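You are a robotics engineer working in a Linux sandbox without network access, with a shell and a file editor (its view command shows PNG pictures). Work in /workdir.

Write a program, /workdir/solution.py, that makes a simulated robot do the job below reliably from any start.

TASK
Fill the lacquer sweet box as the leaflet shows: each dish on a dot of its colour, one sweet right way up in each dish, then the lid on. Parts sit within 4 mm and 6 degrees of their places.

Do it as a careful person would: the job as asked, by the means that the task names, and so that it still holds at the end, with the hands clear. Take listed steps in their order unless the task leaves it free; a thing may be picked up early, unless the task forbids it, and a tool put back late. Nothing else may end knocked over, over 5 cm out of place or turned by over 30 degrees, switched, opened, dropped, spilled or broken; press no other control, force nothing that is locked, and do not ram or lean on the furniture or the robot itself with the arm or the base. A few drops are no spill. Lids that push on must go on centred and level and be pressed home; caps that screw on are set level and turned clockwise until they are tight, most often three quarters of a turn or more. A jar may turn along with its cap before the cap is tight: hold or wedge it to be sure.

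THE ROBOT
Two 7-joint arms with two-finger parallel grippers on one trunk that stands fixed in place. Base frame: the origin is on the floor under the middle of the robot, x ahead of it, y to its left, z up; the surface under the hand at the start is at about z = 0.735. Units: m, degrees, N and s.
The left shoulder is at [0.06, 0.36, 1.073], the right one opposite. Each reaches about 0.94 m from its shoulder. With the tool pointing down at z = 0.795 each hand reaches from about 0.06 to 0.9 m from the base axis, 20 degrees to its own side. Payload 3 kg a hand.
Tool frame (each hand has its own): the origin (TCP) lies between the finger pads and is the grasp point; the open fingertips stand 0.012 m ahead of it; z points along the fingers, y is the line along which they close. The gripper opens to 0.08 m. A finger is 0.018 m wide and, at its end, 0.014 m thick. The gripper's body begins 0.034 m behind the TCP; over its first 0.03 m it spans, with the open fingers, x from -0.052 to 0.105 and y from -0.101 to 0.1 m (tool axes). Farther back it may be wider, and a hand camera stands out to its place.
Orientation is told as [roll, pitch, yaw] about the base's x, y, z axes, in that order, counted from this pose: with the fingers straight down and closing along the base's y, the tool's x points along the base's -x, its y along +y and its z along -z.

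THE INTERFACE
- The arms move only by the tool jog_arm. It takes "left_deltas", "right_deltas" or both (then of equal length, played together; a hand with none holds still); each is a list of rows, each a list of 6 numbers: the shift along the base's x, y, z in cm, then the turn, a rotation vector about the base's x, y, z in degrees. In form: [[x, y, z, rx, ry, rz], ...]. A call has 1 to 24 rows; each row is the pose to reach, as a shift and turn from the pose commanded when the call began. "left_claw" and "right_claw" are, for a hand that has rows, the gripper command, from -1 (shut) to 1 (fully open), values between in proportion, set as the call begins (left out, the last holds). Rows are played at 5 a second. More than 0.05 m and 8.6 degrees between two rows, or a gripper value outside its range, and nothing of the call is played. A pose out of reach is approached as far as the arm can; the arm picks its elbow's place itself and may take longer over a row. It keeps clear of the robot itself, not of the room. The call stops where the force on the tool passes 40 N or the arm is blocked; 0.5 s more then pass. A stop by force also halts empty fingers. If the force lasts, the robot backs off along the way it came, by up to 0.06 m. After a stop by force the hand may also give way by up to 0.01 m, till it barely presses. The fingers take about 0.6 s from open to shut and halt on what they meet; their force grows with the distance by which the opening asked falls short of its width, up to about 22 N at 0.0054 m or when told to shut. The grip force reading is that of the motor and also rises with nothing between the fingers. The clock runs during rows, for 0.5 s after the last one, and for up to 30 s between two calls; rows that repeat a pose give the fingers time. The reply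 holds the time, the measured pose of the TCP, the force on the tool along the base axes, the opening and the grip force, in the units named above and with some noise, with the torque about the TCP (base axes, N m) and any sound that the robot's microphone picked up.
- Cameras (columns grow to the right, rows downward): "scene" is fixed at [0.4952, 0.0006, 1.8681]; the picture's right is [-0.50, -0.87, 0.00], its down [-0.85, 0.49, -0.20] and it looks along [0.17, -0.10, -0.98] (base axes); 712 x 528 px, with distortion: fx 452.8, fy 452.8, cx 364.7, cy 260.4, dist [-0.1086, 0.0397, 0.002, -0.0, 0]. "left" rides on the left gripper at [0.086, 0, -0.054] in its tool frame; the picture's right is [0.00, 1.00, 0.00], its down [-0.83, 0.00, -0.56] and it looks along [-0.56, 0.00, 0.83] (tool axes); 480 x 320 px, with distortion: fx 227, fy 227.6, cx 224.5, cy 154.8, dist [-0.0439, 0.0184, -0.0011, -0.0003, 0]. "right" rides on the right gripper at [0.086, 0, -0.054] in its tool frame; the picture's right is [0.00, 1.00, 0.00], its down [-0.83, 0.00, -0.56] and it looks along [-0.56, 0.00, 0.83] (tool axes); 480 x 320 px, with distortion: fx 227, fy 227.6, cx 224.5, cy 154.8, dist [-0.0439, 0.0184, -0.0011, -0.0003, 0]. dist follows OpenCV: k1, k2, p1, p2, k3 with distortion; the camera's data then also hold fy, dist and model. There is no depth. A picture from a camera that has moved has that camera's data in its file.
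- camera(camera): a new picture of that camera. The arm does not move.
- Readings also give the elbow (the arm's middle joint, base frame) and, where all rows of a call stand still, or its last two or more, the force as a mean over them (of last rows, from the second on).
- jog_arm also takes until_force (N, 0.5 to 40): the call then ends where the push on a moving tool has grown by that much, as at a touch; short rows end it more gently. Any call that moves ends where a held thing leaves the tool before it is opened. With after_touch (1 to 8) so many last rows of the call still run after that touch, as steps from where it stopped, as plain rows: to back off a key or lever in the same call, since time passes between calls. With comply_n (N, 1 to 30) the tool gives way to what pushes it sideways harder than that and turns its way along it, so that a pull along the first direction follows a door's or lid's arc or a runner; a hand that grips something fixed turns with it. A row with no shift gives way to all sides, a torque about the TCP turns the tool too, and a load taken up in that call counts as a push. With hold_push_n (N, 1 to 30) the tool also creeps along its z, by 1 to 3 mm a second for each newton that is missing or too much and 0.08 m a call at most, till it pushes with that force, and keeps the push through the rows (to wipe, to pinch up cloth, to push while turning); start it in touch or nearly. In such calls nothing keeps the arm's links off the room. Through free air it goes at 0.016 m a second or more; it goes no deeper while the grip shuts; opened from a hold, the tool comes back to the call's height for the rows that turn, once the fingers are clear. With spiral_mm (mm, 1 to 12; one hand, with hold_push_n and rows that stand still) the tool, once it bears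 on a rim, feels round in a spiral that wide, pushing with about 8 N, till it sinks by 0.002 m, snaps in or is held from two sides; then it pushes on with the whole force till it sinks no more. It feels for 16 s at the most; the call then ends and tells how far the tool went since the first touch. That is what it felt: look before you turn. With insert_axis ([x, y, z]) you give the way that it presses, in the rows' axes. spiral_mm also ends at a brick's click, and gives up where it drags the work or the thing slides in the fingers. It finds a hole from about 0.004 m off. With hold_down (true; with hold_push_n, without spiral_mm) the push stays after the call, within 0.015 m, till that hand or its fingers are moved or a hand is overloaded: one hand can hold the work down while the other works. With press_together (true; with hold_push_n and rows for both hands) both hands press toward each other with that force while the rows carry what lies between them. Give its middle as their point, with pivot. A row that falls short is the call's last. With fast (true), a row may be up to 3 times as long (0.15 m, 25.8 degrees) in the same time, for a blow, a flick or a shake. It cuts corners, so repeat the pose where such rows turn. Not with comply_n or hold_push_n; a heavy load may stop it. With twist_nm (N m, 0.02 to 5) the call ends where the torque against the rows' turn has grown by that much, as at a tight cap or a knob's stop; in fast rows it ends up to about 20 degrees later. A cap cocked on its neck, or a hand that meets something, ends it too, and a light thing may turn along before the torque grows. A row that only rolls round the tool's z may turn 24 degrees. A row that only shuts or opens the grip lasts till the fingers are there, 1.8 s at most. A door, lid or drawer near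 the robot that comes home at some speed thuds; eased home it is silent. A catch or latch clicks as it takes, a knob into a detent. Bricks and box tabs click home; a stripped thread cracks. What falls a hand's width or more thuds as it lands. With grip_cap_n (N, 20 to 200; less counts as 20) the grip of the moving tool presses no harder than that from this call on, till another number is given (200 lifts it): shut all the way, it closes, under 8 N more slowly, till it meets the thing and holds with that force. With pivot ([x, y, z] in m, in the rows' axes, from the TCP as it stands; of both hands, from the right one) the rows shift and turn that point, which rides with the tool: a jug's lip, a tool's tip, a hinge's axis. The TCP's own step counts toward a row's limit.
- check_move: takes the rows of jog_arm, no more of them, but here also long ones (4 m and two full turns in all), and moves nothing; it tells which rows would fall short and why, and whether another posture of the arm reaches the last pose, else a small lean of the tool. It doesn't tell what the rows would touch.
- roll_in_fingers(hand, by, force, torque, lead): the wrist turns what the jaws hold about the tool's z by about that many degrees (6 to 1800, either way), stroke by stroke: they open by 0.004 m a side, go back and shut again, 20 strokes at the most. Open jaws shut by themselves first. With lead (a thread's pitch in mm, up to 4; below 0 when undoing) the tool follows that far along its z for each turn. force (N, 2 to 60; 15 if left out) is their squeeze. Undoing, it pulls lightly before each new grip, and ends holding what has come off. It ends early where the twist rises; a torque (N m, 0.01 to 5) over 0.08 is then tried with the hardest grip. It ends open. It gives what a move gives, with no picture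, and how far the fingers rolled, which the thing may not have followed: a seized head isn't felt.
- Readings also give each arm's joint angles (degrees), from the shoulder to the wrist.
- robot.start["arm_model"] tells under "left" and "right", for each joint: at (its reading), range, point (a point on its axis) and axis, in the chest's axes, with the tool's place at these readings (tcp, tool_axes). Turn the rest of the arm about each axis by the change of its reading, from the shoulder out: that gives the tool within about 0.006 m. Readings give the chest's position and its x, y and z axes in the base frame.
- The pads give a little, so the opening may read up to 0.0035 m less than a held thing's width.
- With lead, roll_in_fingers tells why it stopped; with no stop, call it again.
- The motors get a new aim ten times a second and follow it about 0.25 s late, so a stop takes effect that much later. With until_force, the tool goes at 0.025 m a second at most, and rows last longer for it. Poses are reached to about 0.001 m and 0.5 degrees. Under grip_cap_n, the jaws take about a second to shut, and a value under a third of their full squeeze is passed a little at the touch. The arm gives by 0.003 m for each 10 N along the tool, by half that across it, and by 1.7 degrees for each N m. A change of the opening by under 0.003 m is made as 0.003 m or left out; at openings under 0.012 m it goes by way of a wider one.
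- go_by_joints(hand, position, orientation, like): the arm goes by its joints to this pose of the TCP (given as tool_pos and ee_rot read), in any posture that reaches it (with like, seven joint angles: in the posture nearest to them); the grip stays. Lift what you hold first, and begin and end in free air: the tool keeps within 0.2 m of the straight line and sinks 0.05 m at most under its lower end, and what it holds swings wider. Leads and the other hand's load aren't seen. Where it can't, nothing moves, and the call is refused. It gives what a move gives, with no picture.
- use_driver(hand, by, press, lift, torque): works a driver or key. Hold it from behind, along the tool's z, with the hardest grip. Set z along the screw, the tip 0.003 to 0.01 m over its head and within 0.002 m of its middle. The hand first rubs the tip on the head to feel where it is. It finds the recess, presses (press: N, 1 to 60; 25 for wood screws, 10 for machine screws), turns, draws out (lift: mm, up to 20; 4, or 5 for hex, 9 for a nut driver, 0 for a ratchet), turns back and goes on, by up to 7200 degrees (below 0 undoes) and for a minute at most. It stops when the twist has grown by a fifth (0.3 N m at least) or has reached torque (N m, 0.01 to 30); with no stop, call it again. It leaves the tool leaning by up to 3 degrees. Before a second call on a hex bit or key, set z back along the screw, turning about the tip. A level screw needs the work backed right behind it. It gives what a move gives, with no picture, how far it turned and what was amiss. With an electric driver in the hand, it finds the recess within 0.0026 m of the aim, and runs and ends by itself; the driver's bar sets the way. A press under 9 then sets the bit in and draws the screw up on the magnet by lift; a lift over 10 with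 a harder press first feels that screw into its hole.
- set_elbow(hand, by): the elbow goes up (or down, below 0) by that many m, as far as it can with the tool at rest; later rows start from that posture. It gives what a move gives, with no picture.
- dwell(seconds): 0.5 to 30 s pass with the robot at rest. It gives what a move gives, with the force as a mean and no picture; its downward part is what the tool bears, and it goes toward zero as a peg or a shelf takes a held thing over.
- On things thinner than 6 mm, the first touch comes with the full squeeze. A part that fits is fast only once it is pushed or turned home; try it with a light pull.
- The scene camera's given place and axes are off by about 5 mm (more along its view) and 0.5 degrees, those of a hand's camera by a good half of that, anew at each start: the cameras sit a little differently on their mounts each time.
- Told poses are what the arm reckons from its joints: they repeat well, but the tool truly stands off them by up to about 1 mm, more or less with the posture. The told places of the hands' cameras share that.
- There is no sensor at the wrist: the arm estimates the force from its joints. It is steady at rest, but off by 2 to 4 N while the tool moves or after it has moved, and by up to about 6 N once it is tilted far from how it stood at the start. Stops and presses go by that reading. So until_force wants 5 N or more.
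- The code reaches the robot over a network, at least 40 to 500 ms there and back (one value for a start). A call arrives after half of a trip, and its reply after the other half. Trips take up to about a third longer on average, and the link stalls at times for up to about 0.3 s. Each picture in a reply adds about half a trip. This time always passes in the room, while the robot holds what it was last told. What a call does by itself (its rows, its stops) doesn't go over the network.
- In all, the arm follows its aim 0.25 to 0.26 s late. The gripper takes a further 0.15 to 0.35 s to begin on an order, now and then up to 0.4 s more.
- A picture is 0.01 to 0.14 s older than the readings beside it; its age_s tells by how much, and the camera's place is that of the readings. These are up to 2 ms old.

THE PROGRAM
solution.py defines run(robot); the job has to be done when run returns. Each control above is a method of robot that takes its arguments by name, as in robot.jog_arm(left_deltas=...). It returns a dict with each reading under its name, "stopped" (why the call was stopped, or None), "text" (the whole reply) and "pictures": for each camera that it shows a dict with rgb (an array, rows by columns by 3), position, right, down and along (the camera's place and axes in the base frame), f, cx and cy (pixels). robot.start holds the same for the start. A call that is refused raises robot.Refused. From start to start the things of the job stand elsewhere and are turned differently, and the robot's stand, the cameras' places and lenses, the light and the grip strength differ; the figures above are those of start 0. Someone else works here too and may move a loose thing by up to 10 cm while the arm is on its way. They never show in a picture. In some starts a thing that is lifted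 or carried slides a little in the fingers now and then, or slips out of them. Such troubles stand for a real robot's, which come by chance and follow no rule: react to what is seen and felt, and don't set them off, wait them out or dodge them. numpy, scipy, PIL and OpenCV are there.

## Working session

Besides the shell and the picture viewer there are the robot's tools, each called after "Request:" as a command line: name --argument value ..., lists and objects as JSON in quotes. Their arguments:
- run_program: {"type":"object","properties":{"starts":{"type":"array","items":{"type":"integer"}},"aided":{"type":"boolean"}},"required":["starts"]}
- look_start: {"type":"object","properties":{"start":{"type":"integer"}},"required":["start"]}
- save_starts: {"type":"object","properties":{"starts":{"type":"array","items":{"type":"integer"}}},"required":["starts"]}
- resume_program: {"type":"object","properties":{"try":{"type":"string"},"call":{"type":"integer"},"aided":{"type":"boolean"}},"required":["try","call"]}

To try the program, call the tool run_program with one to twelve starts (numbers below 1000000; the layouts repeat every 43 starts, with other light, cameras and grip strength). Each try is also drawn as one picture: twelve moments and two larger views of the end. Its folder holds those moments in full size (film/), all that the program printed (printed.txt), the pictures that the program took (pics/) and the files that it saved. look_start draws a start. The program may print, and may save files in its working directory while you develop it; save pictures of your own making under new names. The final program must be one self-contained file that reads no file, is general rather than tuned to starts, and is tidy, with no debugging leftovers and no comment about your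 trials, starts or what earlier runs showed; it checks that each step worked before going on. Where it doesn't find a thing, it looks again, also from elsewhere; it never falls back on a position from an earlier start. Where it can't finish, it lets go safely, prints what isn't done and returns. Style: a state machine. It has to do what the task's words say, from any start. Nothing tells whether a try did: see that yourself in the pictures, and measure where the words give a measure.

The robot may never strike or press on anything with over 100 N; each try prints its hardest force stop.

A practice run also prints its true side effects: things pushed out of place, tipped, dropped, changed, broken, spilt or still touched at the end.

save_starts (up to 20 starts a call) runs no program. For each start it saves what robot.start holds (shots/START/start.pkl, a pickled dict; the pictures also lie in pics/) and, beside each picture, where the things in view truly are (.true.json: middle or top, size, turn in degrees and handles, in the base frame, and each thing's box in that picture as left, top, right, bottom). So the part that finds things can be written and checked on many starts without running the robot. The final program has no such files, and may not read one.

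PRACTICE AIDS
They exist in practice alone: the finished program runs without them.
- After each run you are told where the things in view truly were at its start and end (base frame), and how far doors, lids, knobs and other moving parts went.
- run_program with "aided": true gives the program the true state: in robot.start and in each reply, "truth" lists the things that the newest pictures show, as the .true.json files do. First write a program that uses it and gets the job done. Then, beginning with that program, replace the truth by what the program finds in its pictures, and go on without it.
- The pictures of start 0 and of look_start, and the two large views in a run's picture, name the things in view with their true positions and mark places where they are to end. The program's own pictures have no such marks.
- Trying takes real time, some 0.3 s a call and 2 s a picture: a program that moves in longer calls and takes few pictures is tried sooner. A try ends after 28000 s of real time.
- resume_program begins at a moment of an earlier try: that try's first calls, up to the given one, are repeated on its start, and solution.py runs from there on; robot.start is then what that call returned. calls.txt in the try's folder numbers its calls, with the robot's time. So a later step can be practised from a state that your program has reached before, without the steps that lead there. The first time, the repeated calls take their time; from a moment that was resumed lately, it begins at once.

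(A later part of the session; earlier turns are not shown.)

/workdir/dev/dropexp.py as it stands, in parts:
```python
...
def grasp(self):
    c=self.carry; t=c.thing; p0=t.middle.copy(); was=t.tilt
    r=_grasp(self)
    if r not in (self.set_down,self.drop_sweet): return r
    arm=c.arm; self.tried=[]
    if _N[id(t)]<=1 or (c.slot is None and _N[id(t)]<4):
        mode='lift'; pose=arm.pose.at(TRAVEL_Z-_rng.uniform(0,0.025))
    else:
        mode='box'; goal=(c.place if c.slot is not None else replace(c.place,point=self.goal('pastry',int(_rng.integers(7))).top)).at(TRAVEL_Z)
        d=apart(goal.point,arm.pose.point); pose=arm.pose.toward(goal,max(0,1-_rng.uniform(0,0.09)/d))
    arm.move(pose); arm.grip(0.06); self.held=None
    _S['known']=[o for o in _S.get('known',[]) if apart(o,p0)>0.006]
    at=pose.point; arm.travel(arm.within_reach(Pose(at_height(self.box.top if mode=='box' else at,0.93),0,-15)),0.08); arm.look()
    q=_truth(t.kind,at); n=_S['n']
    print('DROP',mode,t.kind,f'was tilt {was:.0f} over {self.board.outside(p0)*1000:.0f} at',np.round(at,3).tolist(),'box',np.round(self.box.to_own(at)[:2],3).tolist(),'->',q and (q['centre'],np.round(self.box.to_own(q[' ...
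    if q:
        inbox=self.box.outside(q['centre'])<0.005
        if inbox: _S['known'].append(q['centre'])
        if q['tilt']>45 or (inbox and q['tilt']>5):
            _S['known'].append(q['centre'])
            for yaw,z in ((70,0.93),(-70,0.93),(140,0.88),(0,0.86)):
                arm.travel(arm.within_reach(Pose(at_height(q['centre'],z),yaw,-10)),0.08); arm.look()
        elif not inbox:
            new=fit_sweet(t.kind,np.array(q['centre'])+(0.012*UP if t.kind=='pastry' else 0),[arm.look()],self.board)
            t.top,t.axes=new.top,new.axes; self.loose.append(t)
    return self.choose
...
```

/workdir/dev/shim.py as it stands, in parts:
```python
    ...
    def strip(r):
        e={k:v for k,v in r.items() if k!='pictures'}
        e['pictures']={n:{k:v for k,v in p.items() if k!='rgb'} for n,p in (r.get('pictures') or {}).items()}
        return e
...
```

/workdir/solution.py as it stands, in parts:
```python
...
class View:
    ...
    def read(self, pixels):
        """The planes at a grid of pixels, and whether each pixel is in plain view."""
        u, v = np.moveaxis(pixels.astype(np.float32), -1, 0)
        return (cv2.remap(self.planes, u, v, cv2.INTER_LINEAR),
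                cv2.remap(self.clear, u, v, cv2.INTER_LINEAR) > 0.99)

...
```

Request:
run_program --starts '[2,7,9,11,13,14,16,19]' --aided true

```text
start 2: the program ran to its end; ended at 193 s after 94 calls; force stops 0; side effects: sb dish1 is still touched; picture: runs/038_start2/film.png
truly, at the start (base frame, m): pink fan dish middle [0.756, 0.092, 0.761], turned -90.0 degrees; mooncake middle [0.453, -0.525, 0.754], turned 126.0 degrees; green fan dish middle [0.75, -0.08, 0.761], turned -79.0 degrees; white pastry middle [0.543, -0.26, 0.759], turned 169.0 degrees; pink fan dish middle [0.651, -0.05, 0.761], turned -90.0 degrees; mooncake middle [0.473, -0.688, 0.759], turned -84.0 degrees; green fan dish middle [0.651, 0.092, 0.761], turned -90.0 degrees; white pastry middle [0.522, -0.547, 0.759], turned -90.0 degrees; pink fan dish middle [0.546, 0.092, 0.761], turned -90.0 degrees; mooncake middle [0.549, -0.323, 0.759], turned 172.0 degrees; green fan dish middle [0.53, -0.053, 0.761], turned 135.0 degrees; white pastry middle [0.599, -0.761, 0.747], turned -171.0 degrees; yellow six-sided dish middle [0.518, -0.175, 0.761], turned -90.0 degrees; dried persimmon middle [0.482, -0.446, 0.757], turned 55.0 degrees; lacquer lid middle [0.692, -0.585, 0.768], turned -90.0 degrees; sweet box board middle [0.64, -0.28, 0.741], turned -90.0 degrees
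truly, at the end (base frame, m): pink fan dish middle [0.756, 0.092, 0.825], turned -90.0 degrees; mooncake middle [0.453, -0.525, 0.754], turned 126.0 degrees; green fan dish middle [0.75, -0.08, 0.761], turned -79.0 degrees; white pastry middle [0.543, -0.26, 0.759], turned 169.0 degrees; pink fan dish middle [0.729, -0.224, 0.767], turned 150.0 degrees; mooncake middle [0.473, -0.688, 0.759], turned -84.0 degrees; green fan dish middle [0.651, 0.092, 0.761], turned -90.0 degrees; white pastry middle [0.522, -0.547, 0.759], turned -90.0 degrees; pink fan dish middle [0.632, -0.281, 0.767], turned -91.0 degrees; mooncake middle [0.549, -0.323, 0.759], turned 172.0 degrees; green fan dish middle [0.53, -0.053, 0.761], turned 135.0 degrees; white pastry middle [0.599, -0.761, 0.747], turned -171.0 degrees; yellow six-sided dish middle [0.697, -0.281, 0.767], turned -91.0 degrees; dried persimmon middle [0.482, -0.446, 0.757], turned 55.0 degrees; lacquer lid middle [0.692, -0.585, 0.768], turned -90.0 degrees; tea cloth middle [0.913, 0.155, 0.754], its own corners [[0.948, 0.21, 0.736], [0.935, 0.091, 0.736], [0.898, 0.169, 0.776], [0.901, 0.267, 0.736]], 24% lying open
calls 94 clock 192.5 cpu 16  [] solution.py", line 1083, in run
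    state = state()
  File "solution.py", line 1500, in g
    t0=_time.process_time(); print(f'== {name} (call {_S["n"]})'); r=f(self,*a,**k)
                                                                     ~^^^^^^^^^^^^^
  File "solution.py", line 1581, in grasp
    if _N[id(t)]<=1 or (c.slot is None and _N[id(t)]<4):
       ~~^^^^^^^
KeyError: 140071910425424

start 7: the program ran to its end; ended at 223 s after 101 calls; force stops 0; side effects: sb dish1 is still touched; picture: runs/038_start7/film.png
truly, at the start (base frame, m): pink fan dish middle [0.756, 0.192, 0.761], turned -90.0 degrees; mooncake middle [0.536, -0.327, 0.759], turned -172.0 degrees; green fan dish middle [0.756, 0.05, 0.761], turned -90.0 degrees; white pastry middle [0.455, -0.304, 0.754], turned -82.0 degrees; pink fan dish middle [0.651, 0.05, 0.761], turned -90.0 degrees; mooncake middle [0.495, -0.616, 0.759], turned 116.0 degrees; green fan dish middle [0.651, 0.192, 0.761], turned -90.0 degrees; white pastry middle [0.522, -0.447, 0.759], turned -90.0 degrees; pink fan dish middle [0.546, 0.192, 0.761], turned -90.0 degrees; mooncake middle [0.462, -0.384, 0.756], turned 121.0 degrees; green fan dish middle [0.546, 0.05, 0.761], turned -90.0 degrees; white pastry middle [0.522, -0.52, 0.759], turned -90.0 degrees; yellow six-sided dish middle [0.518, -0.075, 0.761], turned -90.0 degrees; dried persimmon middle [0.482, -0.148, 0.757], turned -10.0 degrees; lacquer lid middle [0.692, -0.485, 0.768], turned -90.0 degrees; sweet box board middle [0.64, -0.18, 0.741], turned -90.0 degrees
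truly, at the end (base frame, m): pink fan dish middle [0.756, 0.191, 0.821], turned -90.0 degrees; mooncake middle [0.536, -0.327, 0.759], turned -172.0 degrees; green fan dish middle [0.756, 0.05, 0.761], turned -90.0 degrees; white pastry middle [0.455, -0.304, 0.754], turned -82.0 degrees; pink fan dish middle [0.73, -0.124, 0.767], turned 150.0 degrees; mooncake middle [0.495, -0.616, 0.759], turned 116.0 degrees; green fan dish middle [0.651, 0.192, 0.761], turned -90.0 degrees; white pastry middle [0.522, -0.447, 0.759], turned -90.0 degrees; pink fan dish middle [0.633, -0.181, 0.767], turned -90.0 degrees; mooncake middle [0.462, -0.384, 0.756], turned 121.0 degrees; green fan dish middle [0.546, 0.05, 0.761], turned -90.0 degrees; white pastry middle [0.522, -0.52, 0.759], turned -90.0 degrees; yellow six-sided dish middle [0.698, -0.18, 0.767], turned -90.0 degrees; dried persimmon middle [0.482, -0.148, 0.757], turned -10.0 degrees; lacquer lid middle [0.692, -0.485, 0.768], turned -90.0 degrees; tea cloth middle [0.913, 0.255, 0.754], its own corners [[0.948, 0.31, 0.736], [0.935, 0.191, 0.736], [0.898, 0.269, 0.776], [0.901, 0.367, 0.736]], 24% lying open
calls 101 clock 223.2 cpu 15 36:the yellow part lies otherwise than thought [] solution.py", line 1083, in run
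    state = state()
  File "solution.py", line 1500, in g
    t0=_time.process_time(); print(f'== {name} (call {_S["n"]})'); r=f(self,*a,**k)
                                                                     ~^^^^^^^^^^^^^
  File "solution.py", line 1581, in grasp
    if _N[id(t)]<=1 or (c.slot is None and _N[id(t)]<4):
       ~~^^^^^^^
KeyError: 140434439688016

start 9: the program ran to its end; ended at 171 s after 95 calls; force stops 0; side effects: sb dish1 is still touched; picture: runs/038_start9/film.png
truly, at the start (base frame, m): pink fan dish middle [0.806, 0.142, 0.761], turned -90.0 degrees; mooncake middle [0.507, -0.314, 0.754], turned -158.0 degrees; green fan dish middle [0.806, 0.0, 0.761], turned -90.0 degrees; white pastry middle [0.597, -0.217, 0.759], turned 101.0 degrees; pink fan dish middle [0.701, 0.0, 0.761], turned -90.0 degrees; mooncake middle [0.575, -0.688, 0.756], turned 4.0 degrees; green fan dish middle [0.701, 0.142, 0.761], turned -90.0 degrees; white pastry middle [0.572, -0.497, 0.759], turned -90.0 degrees; pink fan dish middle [0.585, 0.157, 0.761], turned -59.0 degrees; mooncake middle [0.566, -0.422, 0.759], turned -30.0 degrees; green fan dish middle [0.596, 0.0, 0.761], turned -90.0 degrees; white pastry middle [0.548, -0.616, 0.759], turned 161.0 degrees; yellow six-sided dish middle [0.568, -0.125, 0.761], turned -90.0 degrees; dried persimmon middle [0.577, -0.312, 0.757], turned 172.0 degrees; lacquer lid middle [0.742, -0.535, 0.768], turned -90.0 degrees; sweet box board middle [0.69, -0.23, 0.741], turned -90.0 degrees
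truly, at the end (base frame, m): pink fan dish middle [0.807, 0.144, 0.825], turned -90.0 degrees; mooncake middle [0.507, -0.314, 0.754], turned -159.0 degrees; green fan dish middle [0.806, 0.0, 0.761], turned -90.0 degrees; white pastry middle [0.597, -0.217, 0.759], turned 101.0 degrees; pink fan dish middle [0.683, -0.231, 0.767], turned -90.0 degrees; mooncake middle [0.575, -0.688, 0.756], turned 4.0 degrees; green fan dish middle [0.701, 0.142, 0.761], turned -90.0 degrees; white pastry middle [0.572, -0.497, 0.759], turned -90.0 degrees; pink fan dish middle [0.78, -0.174, 0.767], turned 150.0 degrees; mooncake middle [0.566, -0.422, 0.759], turned -30.0 degrees; green fan dish middle [0.596, 0.0, 0.761], turned -90.0 degrees; white pastry middle [0.548, -0.616, 0.759], turned 161.0 degrees; yellow six-sided dish middle [0.748, -0.23, 0.767], turned -90.0 degrees; dried persimmon middle [0.577, -0.312, 0.757], turned 172.0 degrees; lacquer lid middle [0.742, -0.535, 0.768], turned -90.0 degrees; tea cloth middle [0.963, 0.205, 0.754], its own corners [[0.998, 0.26, 0.736], [0.985, 0.141, 0.736], [0.948, 0.219, 0.776], [0.951, 0.318, 0.736]], 24% lying open
calls 95 clock 170.8 cpu 15  [] solution.py", line 1083, in run
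    state = state()
  File "solution.py", line 1500, in g
    t0=_time.process_time(); print(f'== {name} (call {_S["n"]})'); r=f(self,*a,**k)
                                                                     ~^^^^^^^^^^^^^
  File "solution.py", line 1581, in grasp
    if _N[id(t)]<=1 or (c.slot is None and _N[id(t)]<4):
       ~~^^^^^^^
KeyError: 139679814323792

start 11: the program ran to its end; ended at 189 s after 97 calls; force stops 0; side effects: sb dish1 is still touched; picture: runs/038_start11/film.png
truly, at the start (base frame, m): pink fan dish middle [0.806, 0.242, 0.761], turned -90.0 degrees; mooncake middle [0.505, -0.313, 0.754], turned 73.0 degrees; green fan dish middle [0.806, 0.1, 0.761], turned -90.0 degrees; white pastry middle [0.572, -0.105, 0.759], turned -90.0 degrees; pink fan dish middle [0.701, 0.1, 0.761], turned -90.0 degrees; mooncake middle [0.578, -0.493, 0.759], turned 148.0 degrees; green fan dish middle [0.701, 0.242, 0.761], turned -90.0 degrees; white pastry middle [0.572, -0.397, 0.759], turned -90.0 degrees; pink fan dish middle [0.577, 0.276, 0.761], turned -167.0 degrees; mooncake middle [0.531, -0.182, 0.759], turned -41.0 degrees; green fan dish middle [0.596, 0.1, 0.761], turned -90.0 degrees; white pastry middle [0.528, -0.619, 0.747], turned 72.0 degrees; yellow six-sided dish middle [0.568, -0.025, 0.761], turned -90.0 degrees; dried persimmon middle [0.572, -0.251, 0.757], turned -90.0 degrees; lacquer lid middle [0.742, -0.435, 0.768], turned -90.0 degrees; lacquer sweet box middle [0.748, -0.13, 0.77], turned -90.0 degrees
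truly, at the end (base frame, m): pink fan dish middle [0.808, 0.242, 0.823], turned -90.0 degrees; mooncake middle [0.504, -0.313, 0.754], turned 73.0 degrees; green fan dish middle [0.806, 0.1, 0.761], turned -90.0 degrees; white pastry middle [0.572, -0.105, 0.759], turned -90.0 degrees; pink fan dish middle [0.684, -0.132, 0.767], turned -91.0 degrees; mooncake middle [0.578, -0.493, 0.759], turned 148.0 degrees; green fan dish middle [0.701, 0.242, 0.761], turned -90.0 degrees; white pastry middle [0.572, -0.397, 0.759], turned -90.0 degrees; pink fan dish middle [0.782, -0.076, 0.767], turned 150.0 degrees; mooncake middle [0.531, -0.182, 0.759], turned -41.0 degrees; green fan dish middle [0.596, 0.1, 0.761], turned -90.0 degrees; white pastry middle [0.528, -0.619, 0.747], turned 72.0 degrees; yellow six-sided dish middle [0.749, -0.131, 0.767], turned -91.0 degrees; dried persimmon middle [0.572, -0.251, 0.757], turned -90.0 degrees; lacquer lid middle [0.742, -0.435, 0.768], turned -90.0 degrees; tea cloth middle [0.963, 0.305, 0.754], its own corners [[0.998, 0.36, 0.736], [0.985, 0.241, 0.736], [0.948, 0.319, 0.776], [0.951, 0.417, 0.736]], 24% lying open
calls 97 clock 189.2 cpu 15  [] solution.py", line 1083, in run
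    state = state()
  File "solution.py", line 1500, in g
    t0=_time.process_time(); print(f'== {name} (call {_S["n"]})'); r=f(self,*a,**k)
                                                                     ~^^^^^^^^^^^^^
  File "solution.py", line 1581, in grasp
    if _N[id(t)]<=1 or (c.slot is None and _N[id(t)]<4):
       ~~^^^^^^^
KeyError: 139781457301712

start 13: the program ran to its end; ended at 201 s after 97 calls; force stops 0; side effects: sb dish1 is still touched; picture: runs/038_start13/film.png
truly, at the start (base frame, m): pink fan dish middle [0.756, 0.242, 0.761], turned -90.0 degrees; mooncake middle [0.456, -0.367, 0.754], turned -113.0 degrees; green fan dish middle [0.756, 0.1, 0.761], turned -90.0 degrees; white pastry middle [0.515, -0.114, 0.759], turned 87.0 degrees; pink fan dish middle [0.651, 0.1, 0.761], turned -90.0 degrees; mooncake middle [0.457, -0.589, 0.754], turned 173.0 degrees; green fan dish middle [0.651, 0.242, 0.761], turned -90.0 degrees; white pastry middle [0.522, -0.397, 0.759], turned -90.0 degrees; pink fan dish middle [0.546, 0.242, 0.761], turned -90.0 degrees; mooncake middle [0.497, -0.187, 0.759], turned 121.0 degrees; green fan dish middle [0.546, 0.1, 0.761], turned -90.0 degrees; white pastry middle [0.493, -0.478, 0.759], turned 140.0 degrees; yellow six-sided dish middle [0.518, -0.025, 0.761], turned -90.0 degrees; dried persimmon middle [0.487, -0.261, 0.757], turned -164.0 degrees; lacquer lid middle [0.692, -0.435, 0.768], turned -90.0 degrees; sweet box board middle [0.64, -0.13, 0.741], turned -90.0 degrees
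truly, at the end (base frame, m): pink fan dish middle [0.758, 0.242, 0.821], turned -90.0 degrees; mooncake middle [0.456, -0.367, 0.754], turned -113.0 degrees; green fan dish middle [0.756, 0.1, 0.761], turned -90.0 degrees; white pastry middle [0.515, -0.114, 0.759], turned 87.0 degrees; pink fan dish middle [0.633, -0.132, 0.767], turned -90.0 degrees; mooncake middle [0.457, -0.589, 0.754], turned 173.0 degrees; green fan dish middle [0.651, 0.242, 0.761], turned -90.0 degrees; white pastry middle [0.522, -0.397, 0.759], turned -90.0 degrees; pink fan dish middle [0.73, -0.075, 0.767], turned 150.0 degrees; mooncake middle [0.497, -0.187, 0.759], turned 121.0 degrees; green fan dish middle [0.546, 0.1, 0.761], turned -90.0 degrees; white pastry middle [0.493, -0.478, 0.759], turned 140.0 degrees; yellow six-sided dish middle [0.697, -0.131, 0.767], turned -90.0 degrees; dried persimmon middle [0.487, -0.261, 0.757], turned -164.0 degrees; lacquer lid middle [0.692, -0.435, 0.768], turned -90.0 degrees; tea cloth middle [0.913, 0.305, 0.754], its own corners [[0.948, 0.36, 0.736], [0.935, 0.241, 0.736], [0.898, 0.319, 0.776], [0.901, 0.417, 0.736]], 24% lying open
calls 97 clock 200.5 cpu 15  [] solution.py", line 1083, in run
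    state = state()
  File "solution.py", line 1500, in g
    t0=_time.process_time(); print(f'== {name} (call {_S["n"]})'); r=f(self,*a,**k)
                                                                     ~^^^^^^^^^^^^^
  File "solution.py", line 1581, in grasp
    if _N[id(t)]<=1 or (c.slot is None and _N[id(t)]<4):
       ~~^^^^^^^
KeyError: 140512369725136

start 14: the program ran to its end; ended at 235 s after 123 calls; force stops 0; side effects: sb dish1 is still touched; picture: runs/038_start14/film.png
truly, at the start (base frame, m): pink fan dish middle [0.856, 0.142, 0.761], turned -90.0 degrees; mooncake middle [0.622, -0.424, 0.759], turned -90.0 degrees; green fan dish middle [0.87, -0.016, 0.761], turned -106.0 degrees; white pastry middle [0.622, -0.205, 0.759], turned -90.0 degrees; pink fan dish middle [0.753, -0.035, 0.761], turned -91.0 degrees; mooncake middle [0.552, -0.686, 0.753], turned -177.0 degrees; green fan dish middle [0.751, 0.142, 0.761], turned -90.0 degrees; white pastry middle [0.622, -0.497, 0.759], turned -90.0 degrees; pink fan dish middle [0.609, 0.149, 0.761], turned 163.0 degrees; mooncake middle [0.589, -0.284, 0.759], turned -153.0 degrees; green fan dish middle [0.646, 0.0, 0.761], turned -90.0 degrees; white pastry middle [0.56, -0.572, 0.755], turned -53.0 degrees; yellow six-sided dish middle [0.618, -0.125, 0.761], turned -90.0 degrees; dried persimmon middle [0.555, -0.409, 0.751], turned 98.0 degrees; lacquer lid middle [0.792, -0.535, 0.768], turned -90.0 degrees; sweet box board middle [0.74, -0.23, 0.741], turned -90.0 degrees
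truly, at the end (base frame, m): pink fan dish middle [0.858, 0.145, 0.826], turned -90.0 degrees; mooncake middle [0.622, -0.424, 0.759], turned -90.0 degrees; green fan dish middle [0.87, -0.016, 0.761], turned -106.0 degrees; white pastry middle [0.622, -0.205, 0.759], turned -90.0 degrees; mooncake middle [0.552, -0.686, 0.753], turned -177.0 degrees; green fan dish middle [0.751, 0.142, 0.761], turned -90.0 degrees; white pastry middle [0.622, -0.497, 0.759], turned -90.0 degrees; pink fan dish middle [0.831, -0.288, 0.767], turned 30.0 degrees; mooncake middle [0.589, -0.284, 0.759], turned -153.0 degrees; green fan dish middle [0.646, 0.0, 0.761], turned -90.0 degrees; white pastry middle [0.56, -0.572, 0.755], turned -52.0 degrees; yellow six-sided dish middle [0.799, -0.231, 0.767], turned -90.0 degrees; dried persimmon middle [0.555, -0.409, 0.751], turned 98.0 degrees; lacquer lid middle [0.792, -0.535, 0.768], turned -90.0 degrees; tea cloth middle [1.013, 0.205, 0.754], its own corners [[1.048, 0.26, 0.736], [1.035, 0.141, 0.736], [0.998, 0.219, 0.776], [1.001, 0.317, 0.736]], 24% lying open; six-dot tile middle [0.833, 0.46, 0.74], turned 1.0 degrees
calls 123 clock 234.6 cpu 27 53:the pink part is not where it was [] solution.py", line 1083, in run
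    state = state()
  File "solution.py", line 1500, in g
    t0=_time.process_time(); print(f'== {name} (call {_S["n"]})'); r=f(self,*a,**k)
                                                                     ~^^^^^^^^^^^^^
  File "solution.py", line 1581, in grasp
    if _N[id(t)]<=1 or (c.slot is None and _N[id(t)]<4):
       ~~^^^^^^^
KeyError: 140128908783696

start 16: the program ran to its end; ended at 211 s after 95 calls; force stops 0; side effects: sb dish1 is still touched; picture: runs/038_start16/film.png
truly, at the start (base frame, m): pink fan dish middle [0.756, 0.292, 0.761], turned -90.0 degrees; mooncake middle [0.481, -0.273, 0.759], turned -24.0 degrees; green fan dish middle [0.756, 0.15, 0.761], turned -90.0 degrees; white pastry middle [0.523, -0.194, 0.759], turned 56.0 degrees; pink fan dish middle [0.651, 0.15, 0.761], turned -90.0 degrees; mooncake middle [0.496, -0.543, 0.754], turned -145.0 degrees; green fan dish middle [0.651, 0.292, 0.761], turned -90.0 degrees; white pastry middle [0.522, -0.347, 0.759], turned -90.0 degrees; pink fan dish middle [0.546, 0.292, 0.761], turned -90.0 degrees; mooncake middle [0.463, 0.1, 0.757], turned -179.0 degrees; green fan dish middle [0.546, 0.15, 0.761], turned -90.0 degrees; white pastry middle [0.594, -0.564, 0.747], turned 163.0 degrees; yellow six-sided dish middle [0.518, 0.025, 0.761], turned -90.0 degrees; dried persimmon middle [0.461, -0.124, 0.753], turned -174.0 degrees; lacquer lid middle [0.692, -0.385, 0.768], turned -90.0 degrees; sweet box board middle [0.64, -0.08, 0.741], turned -90.0 degrees
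truly, at the end (base frame, m): pink fan dish middle [0.756, 0.292, 0.824], turned -90.0 degrees; mooncake middle [0.481, -0.273, 0.759], turned -24.0 degrees; green fan dish middle [0.756, 0.15, 0.761], turned -90.0 degrees; white pastry middle [0.523, -0.194, 0.759], turned 56.0 degrees; pink fan dish middle [0.634, -0.08, 0.767], turned -90.0 degrees; mooncake middle [0.496, -0.543, 0.754], turned -145.0 degrees; green fan dish middle [0.651, 0.292, 0.761], turned -90.0 degrees; white pastry middle [0.522, -0.347, 0.759], turned -90.0 degrees; pink fan dish middle [0.731, -0.024, 0.767], turned 150.0 degrees; mooncake middle [0.463, 0.1, 0.757], turned -178.0 degrees; green fan dish middle [0.546, 0.15, 0.761], turned -90.0 degrees; white pastry middle [0.594, -0.564, 0.747], turned 163.0 degrees; yellow six-sided dish middle [0.698, -0.08, 0.767], turned -91.0 degrees; dried persimmon middle [0.461, -0.124, 0.753], turned -174.0 degrees; lacquer lid middle [0.692, -0.385, 0.768], turned -90.0 degrees; tea cloth middle [0.913, 0.355, 0.754], its own corners [[0.948, 0.41, 0.736], [0.935, 0.291, 0.736], [0.898, 0.369, 0.776], [0.901, 0.468, 0.736]], 24% lying open
calls 95 clock 210.8 cpu 16  [] solution.py", line 1083, in run
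    state = state()
  File "solution.py", line 1500, in g
    t0=_time.process_time(); print(f'== {name} (call {_S["n"]})'); r=f(self,*a,**k)
                                                                     ~^^^^^^^^^^^^^
  File "solution.py", line 1581, in grasp
    if _N[id(t)]<=1 or (c.slot is None and _N[id(t)]<4):
       ~~^^^^^^^
KeyError: 140191261450960

start 19: the program ran to its end; ended at 190 s after 102 calls; force stops 0; side effects: sb dish1 is still touched; picture: runs/038_start19/film.png
truly, at the start (base frame, m): pink fan dish middle [0.706, 0.292, 0.761], turned -90.0 degrees; mooncake middle [0.406, -0.323, 0.754], turned 79.0 degrees; green fan dish middle [0.706, 0.15, 0.761], turned -90.0 degrees; white pastry middle [0.472, -0.055, 0.759], turned -90.0 degrees; pink fan dish middle [0.601, 0.15, 0.761], turned -90.0 degrees; mooncake middle [0.481, -0.574, 0.747], turned -100.0 degrees; green fan dish middle [0.601, 0.292, 0.761], turned -90.0 degrees; white pastry middle [0.472, -0.347, 0.759], turned -90.0 degrees; pink fan dish middle [0.496, 0.292, 0.761], turned -90.0 degrees; mooncake middle [0.487, -0.264, 0.759], turned 103.0 degrees; green fan dish middle [0.496, 0.15, 0.761], turned -90.0 degrees; white pastry middle [0.411, -0.417, 0.756], turned 127.0 degrees; yellow six-sided dish middle [0.488, 0.02, 0.761], turned 86.0 degrees; dried persimmon middle [0.472, -0.201, 0.757], turned -90.0 degrees; lacquer lid middle [0.642, -0.385, 0.768], turned -90.0 degrees; lacquer sweet box middle [0.648, -0.08, 0.77], turned -90.0 degrees
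truly, at the end (base frame, m): pink fan dish middle [0.705, 0.292, 0.821], turned -90.0 degrees; mooncake middle [0.406, -0.323, 0.754], turned 79.0 degrees; green fan dish middle [0.706, 0.15, 0.761], turned -90.0 degrees; pink fan dish middle [0.583, -0.082, 0.767], turned -90.0 degrees; mooncake middle [0.481, -0.574, 0.747], turned -100.0 degrees; green fan dish middle [0.601, 0.292, 0.761], turned -90.0 degrees; white pastry middle [0.472, -0.347, 0.759], turned -90.0 degrees; pink fan dish middle [0.681, -0.024, 0.767], turned 150.0 degrees; mooncake middle [0.487, -0.264, 0.759], turned 103.0 degrees; green fan dish middle [0.496, 0.15, 0.761], turned -90.0 degrees; white pastry middle [0.411, -0.417, 0.756], turned 127.0 degrees; yellow six-sided dish middle [0.648, -0.081, 0.767], turned 90.0 degrees; dried persimmon middle [0.472, -0.201, 0.757], turned -90.0 degrees; lacquer lid middle [0.642, -0.385, 0.768], turned -90.0 degrees; tea cloth middle [0.863, 0.355, 0.754], its own corners [[0.898, 0.41, 0.736], [0.885, 0.291, 0.736], [0.848, 0.369, 0.776], [0.851, 0.468, 0.736]], 24% lying open; six-dot tile middle [0.683, 0.61, 0.74], turned 1.0 degrees
calls 102 clock 190.0 cpu 16 74:the pink part lies otherwise than thought [] solution.py", line 1083, in run
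    state = state()
  File "solution.py", line 1500, in g
    t0=_time.process_time(); print(f'== {name} (call {_S["n"]})'); r=f(self,*a,**k)
                                                                     ~^^^^^^^^^^^^^
  File "solution.py", line 1581, in grasp
    if _N[id(t)]<=1 or (c.slot is None and _N[id(t)]<4):
       ~~^^^^^^^
KeyError: 140321382925648
```

```bash
cd /workdir; sed -i 's/    if r not in (self.set_down,self.drop_sweet): return r/    if t.kind not in SWEETS or r not in (self.set_down,self.drop_sweet): return r/; s/if _N\[id(t)\]<=1 or (c.slot is None and _N\[id(t)\]<4)/if _N.get(id(t),9)<=1 or (c.slot is None and _N.get(id(t),9)<4)/' dev/dropexp.py; cat src/p[1-9].py dev/shim.py dev/dropexp.py > solution.py; python -c "import ast;ast.parse(open('/workdir/solution.py').read())"; grep -n "_N" dev/dropexp.py | cut -c1-140
```

```text
3:_rng=np.random.default_rng(); _N={}
12:    room=self.room(); things=[t for t in self.loose if t.kind in SWEETS and _N.get(id(t),0)<6]
13:    things.sort(key=lambda t:_N.get(id(t),0)+_rng.uniform())
17:            _N[id(t)]=_N.get(id(t),0)+1; self.carry=c; _S.setdefault('keep',[]).append(t); return self.approach
24:    if _N.get(id(t),9)<=1 or (c.slot is None and _N.get(id(t),9)<4):
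```

Request:
run_program --starts '[2,7,9,11,13,16,19]' --aided true

```text
start 2: the program ran to its end; ended at 835 s after 444 calls; force stops 0; side effects: none; picture: runs/039_start2/film.png
truly, at the start (base frame, m): pink fan dish middle [0.756, 0.092, 0.761], turned -90.0 degrees; mooncake middle [0.453, -0.525, 0.754], turned 126.0 degrees; green fan dish middle [0.75, -0.08, 0.761], turned -79.0 degrees; white pastry middle [0.543, -0.26, 0.759], turned 169.0 degrees; pink fan dish middle [0.651, -0.05, 0.761], turned -90.0 degrees; mooncake middle [0.473, -0.688, 0.759], turned -84.0 degrees; green fan dish middle [0.651, 0.092, 0.761], turned -90.0 degrees; white pastry middle [0.522, -0.547, 0.759], turned -90.0 degrees; pink fan dish middle [0.546, 0.092, 0.761], turned -90.0 degrees; mooncake middle [0.549, -0.323, 0.759], turned 172.0 degrees; green fan dish middle [0.53, -0.053, 0.761], turned 135.0 degrees; white pastry middle [0.599, -0.761, 0.747], turned -171.0 degrees; yellow six-sided dish middle [0.518, -0.175, 0.761], turned -90.0 degrees; dried persimmon middle [0.482, -0.446, 0.757], turned 55.0 degrees; lacquer lid middle [0.692, -0.585, 0.768], turned -90.0 degrees; sweet box board middle [0.64, -0.28, 0.741], turned -90.0 degrees
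truly, at the end (base frame, m): pink fan dish middle [0.73, -0.336, 0.767], turned 30.0 degrees; mooncake middle [0.655, -0.246, 0.793], turned 123.0 degrees; green fan dish middle [0.665, -0.336, 0.767], turned -30.0 degrees; white pastry middle [0.52, -0.252, 0.759], turned -38.0 degrees; pink fan dish middle [0.729, -0.224, 0.767], turned 150.0 degrees; mooncake middle [0.726, -0.215, 0.778], turned -20.0 degrees; green fan dish middle [0.666, -0.224, 0.767], turned -150.0 degrees; white pastry middle [0.623, -0.268, 0.778], turned -109.0 degrees; pink fan dish middle [0.633, -0.281, 0.767], turned -90.0 degrees; mooncake middle [0.671, -0.227, 0.769], turned 49.0 degrees; green fan dish middle [0.761, -0.28, 0.767], turned 90.0 degrees; white pastry middle [0.728, -0.351, 0.778], turned -134.0 degrees; yellow six-sided dish middle [0.698, -0.28, 0.767], turned -90.0 degrees; dried persimmon middle [0.69, -0.286, 0.775], turned 52.0 degrees; lacquer lid middle [0.692, -0.585, 0.768], turned -90.0 degrees; four-bamboo tile middle [0.58, 0.41, 0.74], turned -1.0 degrees
calls 444 clock 835.1 cpu 24 379:the fingers met something at the mooncake part ['not done: 3 x mooncake', 'not done: 3 x pastry', 'not done: 1 x persimmon', 'not done: 1 x lid']

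start 7: the program ran to its end; ended at 1764 s after 909 calls; force stops 0; side effects: none; picture: runs/039_start7/film.png
truly, at the start (base frame, m): pink fan dish middle [0.756, 0.192, 0.761], turned -90.0 degrees; mooncake middle [0.536, -0.327, 0.759], turned -172.0 degrees; green fan dish middle [0.756, 0.05, 0.761], turned -90.0 degrees; white pastry middle [0.455, -0.304, 0.754], turned -82.0 degrees; pink fan dish middle [0.651, 0.05, 0.761], turned -90.0 degrees; mooncake middle [0.495, -0.616, 0.759], turned 116.0 degrees; green fan dish middle [0.651, 0.192, 0.761], turned -90.0 degrees; white pastry middle [0.522, -0.447, 0.759], turned -90.0 degrees; pink fan dish middle [0.546, 0.192, 0.761], turned -90.0 degrees; mooncake middle [0.462, -0.384, 0.756], turned 121.0 degrees; green fan dish middle [0.546, 0.05, 0.761], turned -90.0 degrees; white pastry middle [0.522, -0.52, 0.759], turned -90.0 degrees; yellow six-sided dish middle [0.518, -0.075, 0.761], turned -90.0 degrees; dried persimmon middle [0.482, -0.148, 0.757], turned -10.0 degrees; lacquer lid middle [0.692, -0.485, 0.768], turned -90.0 degrees; sweet box board middle [0.64, -0.18, 0.741], turned -90.0 degrees
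truly, at the end (base frame, m): pink fan dish middle [0.73, -0.238, 0.767], turned 30.0 degrees; mooncake middle [0.702, -0.188, 0.778], turned -173.0 degrees; green fan dish middle [0.764, -0.181, 0.767], turned 89.0 degrees; white pastry middle [0.454, -0.302, 0.753], turned -82.0 degrees; pink fan dish middle [0.733, -0.125, 0.767], turned 149.0 degrees; mooncake middle [0.628, -0.318, 0.768], turned 158.0 degrees; green fan dish middle [0.667, -0.238, 0.767], turned -31.0 degrees; white pastry middle [0.662, -0.243, 0.775], turned -73.0 degrees; pink fan dish middle [0.635, -0.18, 0.767], turned -91.0 degrees; mooncake middle [0.457, -0.385, 0.754], turned 122.0 degrees; green fan dish middle [0.666, -0.125, 0.767], turned -151.0 degrees; white pastry middle [0.576, -0.294, 0.759], turned 40.0 degrees; yellow six-sided dish middle [0.699, -0.181, 0.767], turned -91.0 degrees; dried persimmon middle [0.658, -0.126, 0.767], turned -2.0 degrees; lacquer lid middle [0.692, -0.485, 0.768], turned -90.0 degrees; one-bamboo tile middle [0.52, 0.51, 0.74], turned 0.0 degrees
calls 909 clock 1763.8 cpu 154 432:the pastry part is not in the fingers; 474:the mooncake part is not where it was; 522:the mooncake part is not where it was; 575:the fingers met something at the mooncake part; 582:the fingers met something at the mooncake part; 626:the mooncake part is not where it was; 674:the mooncake part is not where it was; 722:the mooncake part is not where it was; 761:the fingers met something at the mooncake part; 793:the mooncake part is not where it was; 846:the mooncake part is not where it was; 882:the mooncake part is not where it was; 907:the fingers met something at the mooncake part ['not done: 3 x mooncake', 'not done: 3 x pastry', 'not done: 1 x persimmon', 'not done: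 1 x lid']

start 9: the program ran to its end; ended at 854 s after 554 calls; force stops 0; side effects: none; picture: runs/039_start9/film.png
truly, at the start (base frame, m): pink fan dish middle [0.806, 0.142, 0.761], turned -90.0 degrees; mooncake middle [0.507, -0.314, 0.754], turned -158.0 degrees; green fan dish middle [0.806, 0.0, 0.761], turned -90.0 degrees; white pastry middle [0.597, -0.217, 0.759], turned 101.0 degrees; pink fan dish middle [0.701, 0.0, 0.761], turned -90.0 degrees; mooncake middle [0.575, -0.688, 0.756], turned 4.0 degrees; green fan dish middle [0.701, 0.142, 0.761], turned -90.0 degrees; white pastry middle [0.572, -0.497, 0.759], turned -90.0 degrees; pink fan dish middle [0.585, 0.157, 0.761], turned -59.0 degrees; mooncake middle [0.566, -0.422, 0.759], turned -30.0 degrees; green fan dish middle [0.596, 0.0, 0.761], turned -90.0 degrees; white pastry middle [0.548, -0.616, 0.759], turned 161.0 degrees; yellow six-sided dish middle [0.568, -0.125, 0.761], turned -90.0 degrees; dried persimmon middle [0.577, -0.312, 0.757], turned 172.0 degrees; lacquer lid middle [0.742, -0.535, 0.768], turned -90.0 degrees; sweet box board middle [0.69, -0.23, 0.741], turned -90.0 degrees
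truly, at the end (base frame, m): pink fan dish middle [0.782, -0.287, 0.767], turned 30.0 degrees; mooncake middle [0.71, -0.293, 0.794], turned -130.0 degrees; green fan dish middle [0.814, -0.231, 0.767], turned 91.0 degrees; white pastry middle [0.808, -0.229, 0.769], turned 85.0 degrees; pink fan dish middle [0.685, -0.231, 0.767], turned -89.0 degrees; mooncake middle [0.787, -0.173, 0.769], turned -39.0 degrees; green fan dish middle [0.717, -0.288, 0.767], turned -29.0 degrees; pink fan dish middle [0.781, -0.174, 0.767], turned 150.0 degrees; mooncake middle [0.676, -0.22, 0.786], turned 9.0 degrees; green fan dish middle [0.717, -0.176, 0.767], turned -150.0 degrees; white pastry middle [0.686, -0.243, 0.778], turned -135.0 degrees; yellow six-sided dish middle [0.749, -0.231, 0.767], turned -90.0 degrees; dried persimmon middle [0.754, -0.222, 0.775], turned 145.0 degrees; lacquer lid middle [0.742, -0.535, 0.768], turned -90.0 degrees; eight-dot tile middle [0.417, 0.46, 0.74], turned 0.0 degrees; nine-dot tile middle [0.448, 0.46, 0.74], turned 0.0 degrees
calls 554 clock 853.6 cpu 40 386:the mooncake part is not in the fingers ['not done: 3 x mooncake', 'not done: 3 x pastry', 'not done: 1 x persimmon', 'not done: 1 x lid']

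start 11: the program ran to its end; ended at 825 s after 468 calls; force stops 0; side effects: none; picture: runs/039_start11/film.png
truly, at the start (base frame, m): pink fan dish middle [0.806, 0.242, 0.761], turned -90.0 degrees; mooncake middle [0.505, -0.313, 0.754], turned 73.0 degrees; green fan dish middle [0.806, 0.1, 0.761], turned -90.0 degrees; white pastry middle [0.572, -0.105, 0.759], turned -90.0 degrees; pink fan dish middle [0.701, 0.1, 0.761], turned -90.0 degrees; mooncake middle [0.578, -0.493, 0.759], turned 148.0 degrees; green fan dish middle [0.701, 0.242, 0.761], turned -90.0 degrees; white pastry middle [0.572, -0.397, 0.759], turned -90.0 degrees; pink fan dish middle [0.577, 0.276, 0.761], turned -167.0 degrees; mooncake middle [0.531, -0.182, 0.759], turned -41.0 degrees; green fan dish middle [0.596, 0.1, 0.761], turned -90.0 degrees; white pastry middle [0.528, -0.619, 0.747], turned 72.0 degrees; yellow six-sided dish middle [0.568, -0.025, 0.761], turned -90.0 degrees; dried persimmon middle [0.572, -0.251, 0.757], turned -90.0 degrees; lacquer lid middle [0.742, -0.435, 0.768], turned -90.0 degrees; lacquer sweet box middle [0.748, -0.13, 0.77], turned -90.0 degrees
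truly, at the end (base frame, m): green fan dish middle [0.717, -0.186, 0.767], turned -30.0 degrees; pink fan dish middle [0.684, -0.131, 0.767], turned -90.0 degrees; mooncake middle [0.722, -0.067, 0.778], turned 172.0 degrees; green fan dish middle [0.813, -0.131, 0.767], turned 90.0 degrees; white pastry middle [0.692, -0.12, 0.779], turned -34.0 degrees; pink fan dish middle [0.781, -0.074, 0.767], turned 150.0 degrees; mooncake middle [0.666, -0.147, 0.784], turned -89.0 degrees; green fan dish middle [0.716, -0.075, 0.767], turned -150.0 degrees; white pastry middle [0.705, -0.151, 0.794], turned 117.0 degrees; lacquer lid middle [0.742, -0.435, 0.768], turned -90.0 degrees; nine-dot tile middle [0.31, 0.667, 0.74], turned -90.0 degrees; east seat drawer middle [0.6, 0.573, 0.595], slid to -0.0 (shut 0.0, open 0.115)
truly, parts that move: east seat drawer slides from 0 (shut) to 115 (open) mm: -0 at the start, -0 to -0 on the way, -0 at the end
calls 468 clock 824.8 cpu 23  ['not done: 3 x mooncake', 'not done: 3 x pastry', 'not done: 1 x persimmon', 'not done: 1 x lid']

start 13: the program ran to its end; ended at 935 s after 515 calls; force stops 0; side effects: none; picture: runs/039_start13/film.png
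truly, at the start (base frame, m): pink fan dish middle [0.756, 0.242, 0.761], turned -90.0 degrees; mooncake middle [0.456, -0.367, 0.754], turned -113.0 degrees; green fan dish middle [0.756, 0.1, 0.761], turned -90.0 degrees; white pastry middle [0.515, -0.114, 0.759], turned 87.0 degrees; pink fan dish middle [0.651, 0.1, 0.761], turned -90.0 degrees; mooncake middle [0.457, -0.589, 0.754], turned 173.0 degrees; green fan dish middle [0.651, 0.242, 0.761], turned -90.0 degrees; white pastry middle [0.522, -0.397, 0.759], turned -90.0 degrees; pink fan dish middle [0.546, 0.242, 0.761], turned -90.0 degrees; mooncake middle [0.497, -0.187, 0.759], turned 121.0 degrees; green fan dish middle [0.546, 0.1, 0.761], turned -90.0 degrees; white pastry middle [0.493, -0.478, 0.759], turned 140.0 degrees; yellow six-sided dish middle [0.518, -0.025, 0.761], turned -90.0 degrees; dried persimmon middle [0.487, -0.261, 0.757], turned -164.0 degrees; lacquer lid middle [0.692, -0.435, 0.768], turned -90.0 degrees; sweet box board middle [0.64, -0.13, 0.741], turned -90.0 degrees
truly, at the end (base frame, m): pink fan dish middle [0.73, -0.186, 0.767], turned 30.0 degrees; mooncake middle [0.632, -0.231, 0.768], turned -29.0 degrees; green fan dish middle [0.665, -0.186, 0.767], turned -31.0 degrees; white pastry middle [0.691, -0.171, 0.793], turned 108.0 degrees; pink fan dish middle [0.633, -0.129, 0.767], turned -90.0 degrees; mooncake middle [0.625, -0.13, 0.778], turned -104.0 degrees; green fan dish middle [0.763, -0.13, 0.767], turned 90.0 degrees; white pastry middle [0.717, -0.204, 0.779], turned -66.0 degrees; pink fan dish middle [0.731, -0.073, 0.767], turned 150.0 degrees; mooncake middle [0.622, -0.18, 0.799], turned 124.0 degrees; green fan dish middle [0.666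, -0.074, 0.767], turned -150.0 degrees; white pastry middle [0.662, -0.184, 0.778], turned 134.0 degrees; yellow six-sided dish middle [0.698, -0.13, 0.767], turned -90.0 degrees; dried persimmon middle [0.751, -0.187, 0.777], turned 4.0 degrees; lacquer lid middle [0.692, -0.435, 0.768], turned -90.0 degrees; one-dot tile middle [0.672, 0.56, 0.74], turned 1.0 degrees
calls 515 clock 934.5 cpu 24  ['not done: 3 x mooncake', 'not done: 3 x pastry', 'not done: 1 x persimmon', 'not done: 1 x lid']

start 16: the program ran to its end; ended at 1145 s after 544 calls; force stops 0; side effects: none; picture: runs/039_start16/film.png
truly, at the start (base frame, m): pink fan dish middle [0.756, 0.292, 0.761], turned -90.0 degrees; mooncake middle [0.481, -0.273, 0.759], turned -24.0 degrees; green fan dish middle [0.756, 0.15, 0.761], turned -90.0 degrees; white pastry middle [0.523, -0.194, 0.759], turned 56.0 degrees; pink fan dish middle [0.651, 0.15, 0.761], turned -90.0 degrees; mooncake middle [0.496, -0.543, 0.754], turned -145.0 degrees; green fan dish middle [0.651, 0.292, 0.761], turned -90.0 degrees; white pastry middle [0.522, -0.347, 0.759], turned -90.0 degrees; pink fan dish middle [0.546, 0.292, 0.761], turned -90.0 degrees; mooncake middle [0.463, 0.1, 0.757], turned -179.0 degrees; green fan dish middle [0.546, 0.15, 0.761], turned -90.0 degrees; white pastry middle [0.594, -0.564, 0.747], turned 163.0 degrees; yellow six-sided dish middle [0.518, 0.025, 0.761], turned -90.0 degrees; dried persimmon middle [0.461, -0.124, 0.753], turned -174.0 degrees; lacquer lid middle [0.692, -0.385, 0.768], turned -90.0 degrees; sweet box board middle [0.64, -0.08, 0.741], turned -90.0 degrees
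truly, at the end (base frame, m): pink fan dish middle [0.731, -0.138, 0.767], turned 30.0 degrees; mooncake middle [0.638, -0.136, 0.794], turned -19.0 degrees; green fan dish middle [0.666, -0.138, 0.767], turned -30.0 degrees; white pastry middle [0.719, -0.148, 0.778], turned 95.0 degrees; pink fan dish middle [0.634, -0.082, 0.767], turned -91.0 degrees; mooncake middle [0.641, -0.189, 0.768], turned 147.0 degrees; green fan dish middle [0.764, -0.082, 0.767], turned 90.0 degrees; white pastry middle [0.629, -0.096, 0.778], turned -120.0 degrees; pink fan dish middle [0.732, -0.026, 0.767], turned 149.0 degrees; mooncake middle [0.742, -0.025, 0.781], turned 55.0 degrees; green fan dish middle [0.667, -0.026, 0.767], turned -150.0 degrees; white pastry middle [0.654, -0.138, 0.77], turned -108.0 degrees; yellow six-sided dish middle [0.699, -0.082, 0.767], turned -91.0 degrees; dried persimmon middle [0.662, -0.012, 0.776], turned -152.0 degrees; lacquer lid middle [0.692, -0.385, 0.768], turned -90.0 degrees; east seat drawer middle [0.55, 0.623, 0.595], slid to -0.0 (shut 0.0, open 0.115)
truly, parts that move: east seat drawer slides from 0 (shut) to 115 (open) mm: -0 at the start, -0 to -0 on the way, -0 at the end
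calls 544 clock 1144.6 cpu 26  ['not done: 3 x mooncake', 'not done: 3 x pastry', 'not done: 1 x persimmon', 'not done: 1 x lid']

start 19: the program ran to its end; ended at 852 s after 511 calls; force stops 0; side effects: none; picture: runs/039_start19/film.png
truly, at the start (base frame, m): pink fan dish middle [0.706, 0.292, 0.761], turned -90.0 degrees; mooncake middle [0.406, -0.323, 0.754], turned 79.0 degrees; green fan dish middle [0.706, 0.15, 0.761], turned -90.0 degrees; white pastry middle [0.472, -0.055, 0.759], turned -90.0 degrees; pink fan dish middle [0.601, 0.15, 0.761], turned -90.0 degrees; mooncake middle [0.481, -0.574, 0.747], turned -100.0 degrees; green fan dish middle [0.601, 0.292, 0.761], turned -90.0 degrees; white pastry middle [0.472, -0.347, 0.759], turned -90.0 degrees; pink fan dish middle [0.496, 0.292, 0.761], turned -90.0 degrees; mooncake middle [0.487, -0.264, 0.759], turned 103.0 degrees; green fan dish middle [0.496, 0.15, 0.761], turned -90.0 degrees; white pastry middle [0.411, -0.417, 0.756], turned 127.0 degrees; yellow six-sided dish middle [0.488, 0.02, 0.761], turned 86.0 degrees; dried persimmon middle [0.472, -0.201, 0.757], turned -90.0 degrees; lacquer lid middle [0.642, -0.385, 0.768], turned -90.0 degrees; lacquer sweet box middle [0.648, -0.08, 0.77], turned -90.0 degrees
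truly, at the end (base frame, m): pink fan dish middle [0.681, -0.138, 0.767], turned 30.0 degrees; mooncake middle [0.629, -0.114, 0.795], turned 116.0 degrees; green fan dish middle [0.617, -0.139, 0.767], turned -30.0 degrees; pink fan dish middle [0.583, -0.082, 0.767], turned -90.0 degrees; mooncake middle [0.677, -0.008, 0.778], turned 158.0 degrees; green fan dish middle [0.713, -0.082, 0.767], turned 90.0 degrees; white pastry middle [0.674, -0.151, 0.77], turned 67.0 degrees; pink fan dish middle [0.681, -0.026, 0.767], turned 150.0 degrees; mooncake middle [0.656, -0.084, 0.778], turned 67.0 degrees; green fan dish middle [0.615, -0.027, 0.767], turned -150.0 degrees; white pastry middle [0.65, -0.175, 0.8], turned 152.0 degrees; yellow six-sided dish middle [0.649, -0.083, 0.767], turned 90.0 degrees; dried persimmon middle [0.579, -0.071, 0.773], turned -55.0 degrees; lacquer lid middle [0.642, -0.385, 0.768], turned -90.0 degrees; six-dot tile middle [0.408, 0.61, 0.74], turned -1.0 degrees; seven-dot tile middle [0.378, 0.61, 0.74], turned 0.0 degrees
calls 511 clock 851.8 cpu 24  ['not done: 3 x mooncake', 'not done: 3 x pastry', 'not done: 1 x persimmon', 'not done: 1 x lid']
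```

```bash
cd /workdir/runs; python - <<'EOF'
import glob,re,collections
C=collections.Counter(); rows=[]
for d in sorted(glob.glob('039_*')):
    for l in open(d+'/out.txt'):
        if not l.startswith('DROP'): continue
        m=re.match(r'DROP (\w+) (\w+) was tilt (\d+) over (-?\d+) at (\[.*?\]) box (\[.*?\]) -> (.*) call (\d+)',l)
        mode,kind,was,over,at,bx,res,n=m.groups(); res=eval(res)
        if mode=='lift':
            t=res[2] if res else None
            C[(kind,'edge' if -12<int(over)<25 else 'flat','none' if t is None else 'up' if t<45 else 'side' if t<135 else 'down')]+=1
            if t is None or t>45: print(d,l.strip())
        else: rows.append((kind,res and res[2],res and res[0][2],res and res[1],eval(bx),d[9:],n))
for k in sorted(C): print(k,C[k])
for r in sorted(rows,key=lambda r:(r[0],r[1] or 0)): print(*r)
EOF
```

```text
('mooncake', 'edge', 'up') 43
('mooncake', 'flat', 'up') 10
('pastry', 'edge', 'up') 15
('pastry', 'flat', 'up') 19
('persimmon', 'edge', 'side') 2
('persimmon', 'edge', 'up') 1
('persimmon', 'flat', 'up') 6
mooncake 0 0.793 [0.036, -0.02] [0.031, -0.022] 11 466
mooncake 0 0.793 [-0.042, 0.034] [-0.054, 0.031] 2 442
mooncake 0 0.769 [0.038, 0.058] [0.031, 0.052] 9 540
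mooncake None None None [-0.043, -0.065] 9 552
mooncake 2 0.794 [-0.061, -0.054] [-0.06, -0.053] 16 396
mooncake 23 0.8 [-0.075, -0.054] [-0.079, -0.059] 13 324
mooncake 23 0.795 [-0.019, -0.032] [-0.017, -0.016] 19 478
mooncake 58 0.786 [-0.073, 0.012] [-0.068, 0.003] 9 492
mooncake 74 0.784 [-0.082, -0.016] [-0.082, -0.005] 11 362
mooncake 90 0.778 [-0.026, 0.064] [-0.039, 0.042] 11 320
mooncake 90 0.778 [-0.073, -0.001] [-0.022, -0.044] 13 482
mooncake 90 0.768 [-0.066, -0.102] [-0.065, -0.086] 13 504
mooncake 90 0.768 [-0.058, -0.107] [-0.055, -0.108] 16 489
mooncake 90 0.778 [0.008, -0.002] [-0.011, 0.004] 19 311
mooncake 90 0.778 [0.03, 0.074] [0.029, 0.046] 19 405
mooncake 90 0.778 [0.029, 0.065] [0.023, 0.039] 2 363
mooncake 90 0.778 [0.002, -0.007] [-0.004, 0.019] 7 349
mooncake 90 0.768 [-0.07, -0.138] [-0.054, -0.104] 7 393
mooncake 124 0.781 [0.043, 0.057] [0.002, 0.073] 16 512
mooncake 180 0.769 [-0.026, 0.053] [-0.077, 0.021] 2 406
pastry 0 0.793 [-0.004, -0.043] [-0.006, -0.043] 11 439
pastry 0 0.805 [-0.1, 0.007] [-0.1, 0.007] 2 330
pastry 0 0.769 [0.059, 0.001] [0.058, 0.001] 9 303
pastry 0 0.769 [-0.037, -0.062] [-0.037, -0.064] 9 364
pastry 1 0.794 [-0.008, -0.042] [-0.005, -0.046] 13 425
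pastry 21 0.793 [0.007, -0.083] [0.005, -0.088] 13 361
pastry 22 0.799 [-0.079, -0.036] [-0.082, -0.035] 16 339
pastry 28 0.776 [-0.038, -0.062] [-0.04, -0.068] 7 414
pastry 30 0.8 [0.002, -0.093] [-0.008, -0.101] 19 500
pastry 47 0.778 [-0.063, -0.009] [-0.062, -0.013] 9 329
pastry 53 0.778 [-0.074, 0.013] [-0.073, -0.013] 2 342
pastry 55 0.778 [-0.036, -0.055] [-0.04, -0.069] 13 382
pastry 56 0.778 [0.02, -0.066] [0.01, -0.065] 16 408
pastry 56 0.778 [0.031, -0.071] [0.027, -0.08] 2 309
pastry 60 0.779 [-0.056, 0.011] [-0.051, 0.02] 11 341
pastry 85 0.799 [-0.057, -0.018] [-0.071, -0.01] 11 397
pastry 169 0.77 [0.026, -0.069] [0.036, -0.034] 19 353
pastry 180 0.769 [-0.044, -0.056] [-0.016, -0.073] 16 375
pastry 180 0.759 [-0.152, 0.009] [-0.105, 0.01] 19 332
pastry 180 0.759 [-0.112, -0.109] [-0.091, -0.073] 7 371
persimmon 0 0.767 [-0.043, 0.055] [-0.048, 0.05] 7 307
persimmon 0 0.791 [-0.018, -0.028] [-0.017, -0.028] 9 376
persimmon 25 0.773 [-0.069, 0.012] [-0.067, 0.017] 19 427
persimmon 42 0.775 [-0.007, -0.006] [-0.019, -0.014] 2 288
persimmon 106 0.777 [0.052, -0.057] [0.023, -0.062] 13 403
persimmon 127 0.776 [-0.037, 0.07] [-0.031, 0.035] 16 533
persimmon 180 0.767 [-0.001, -0.005] [-0.014, 0.018] 11 418
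```

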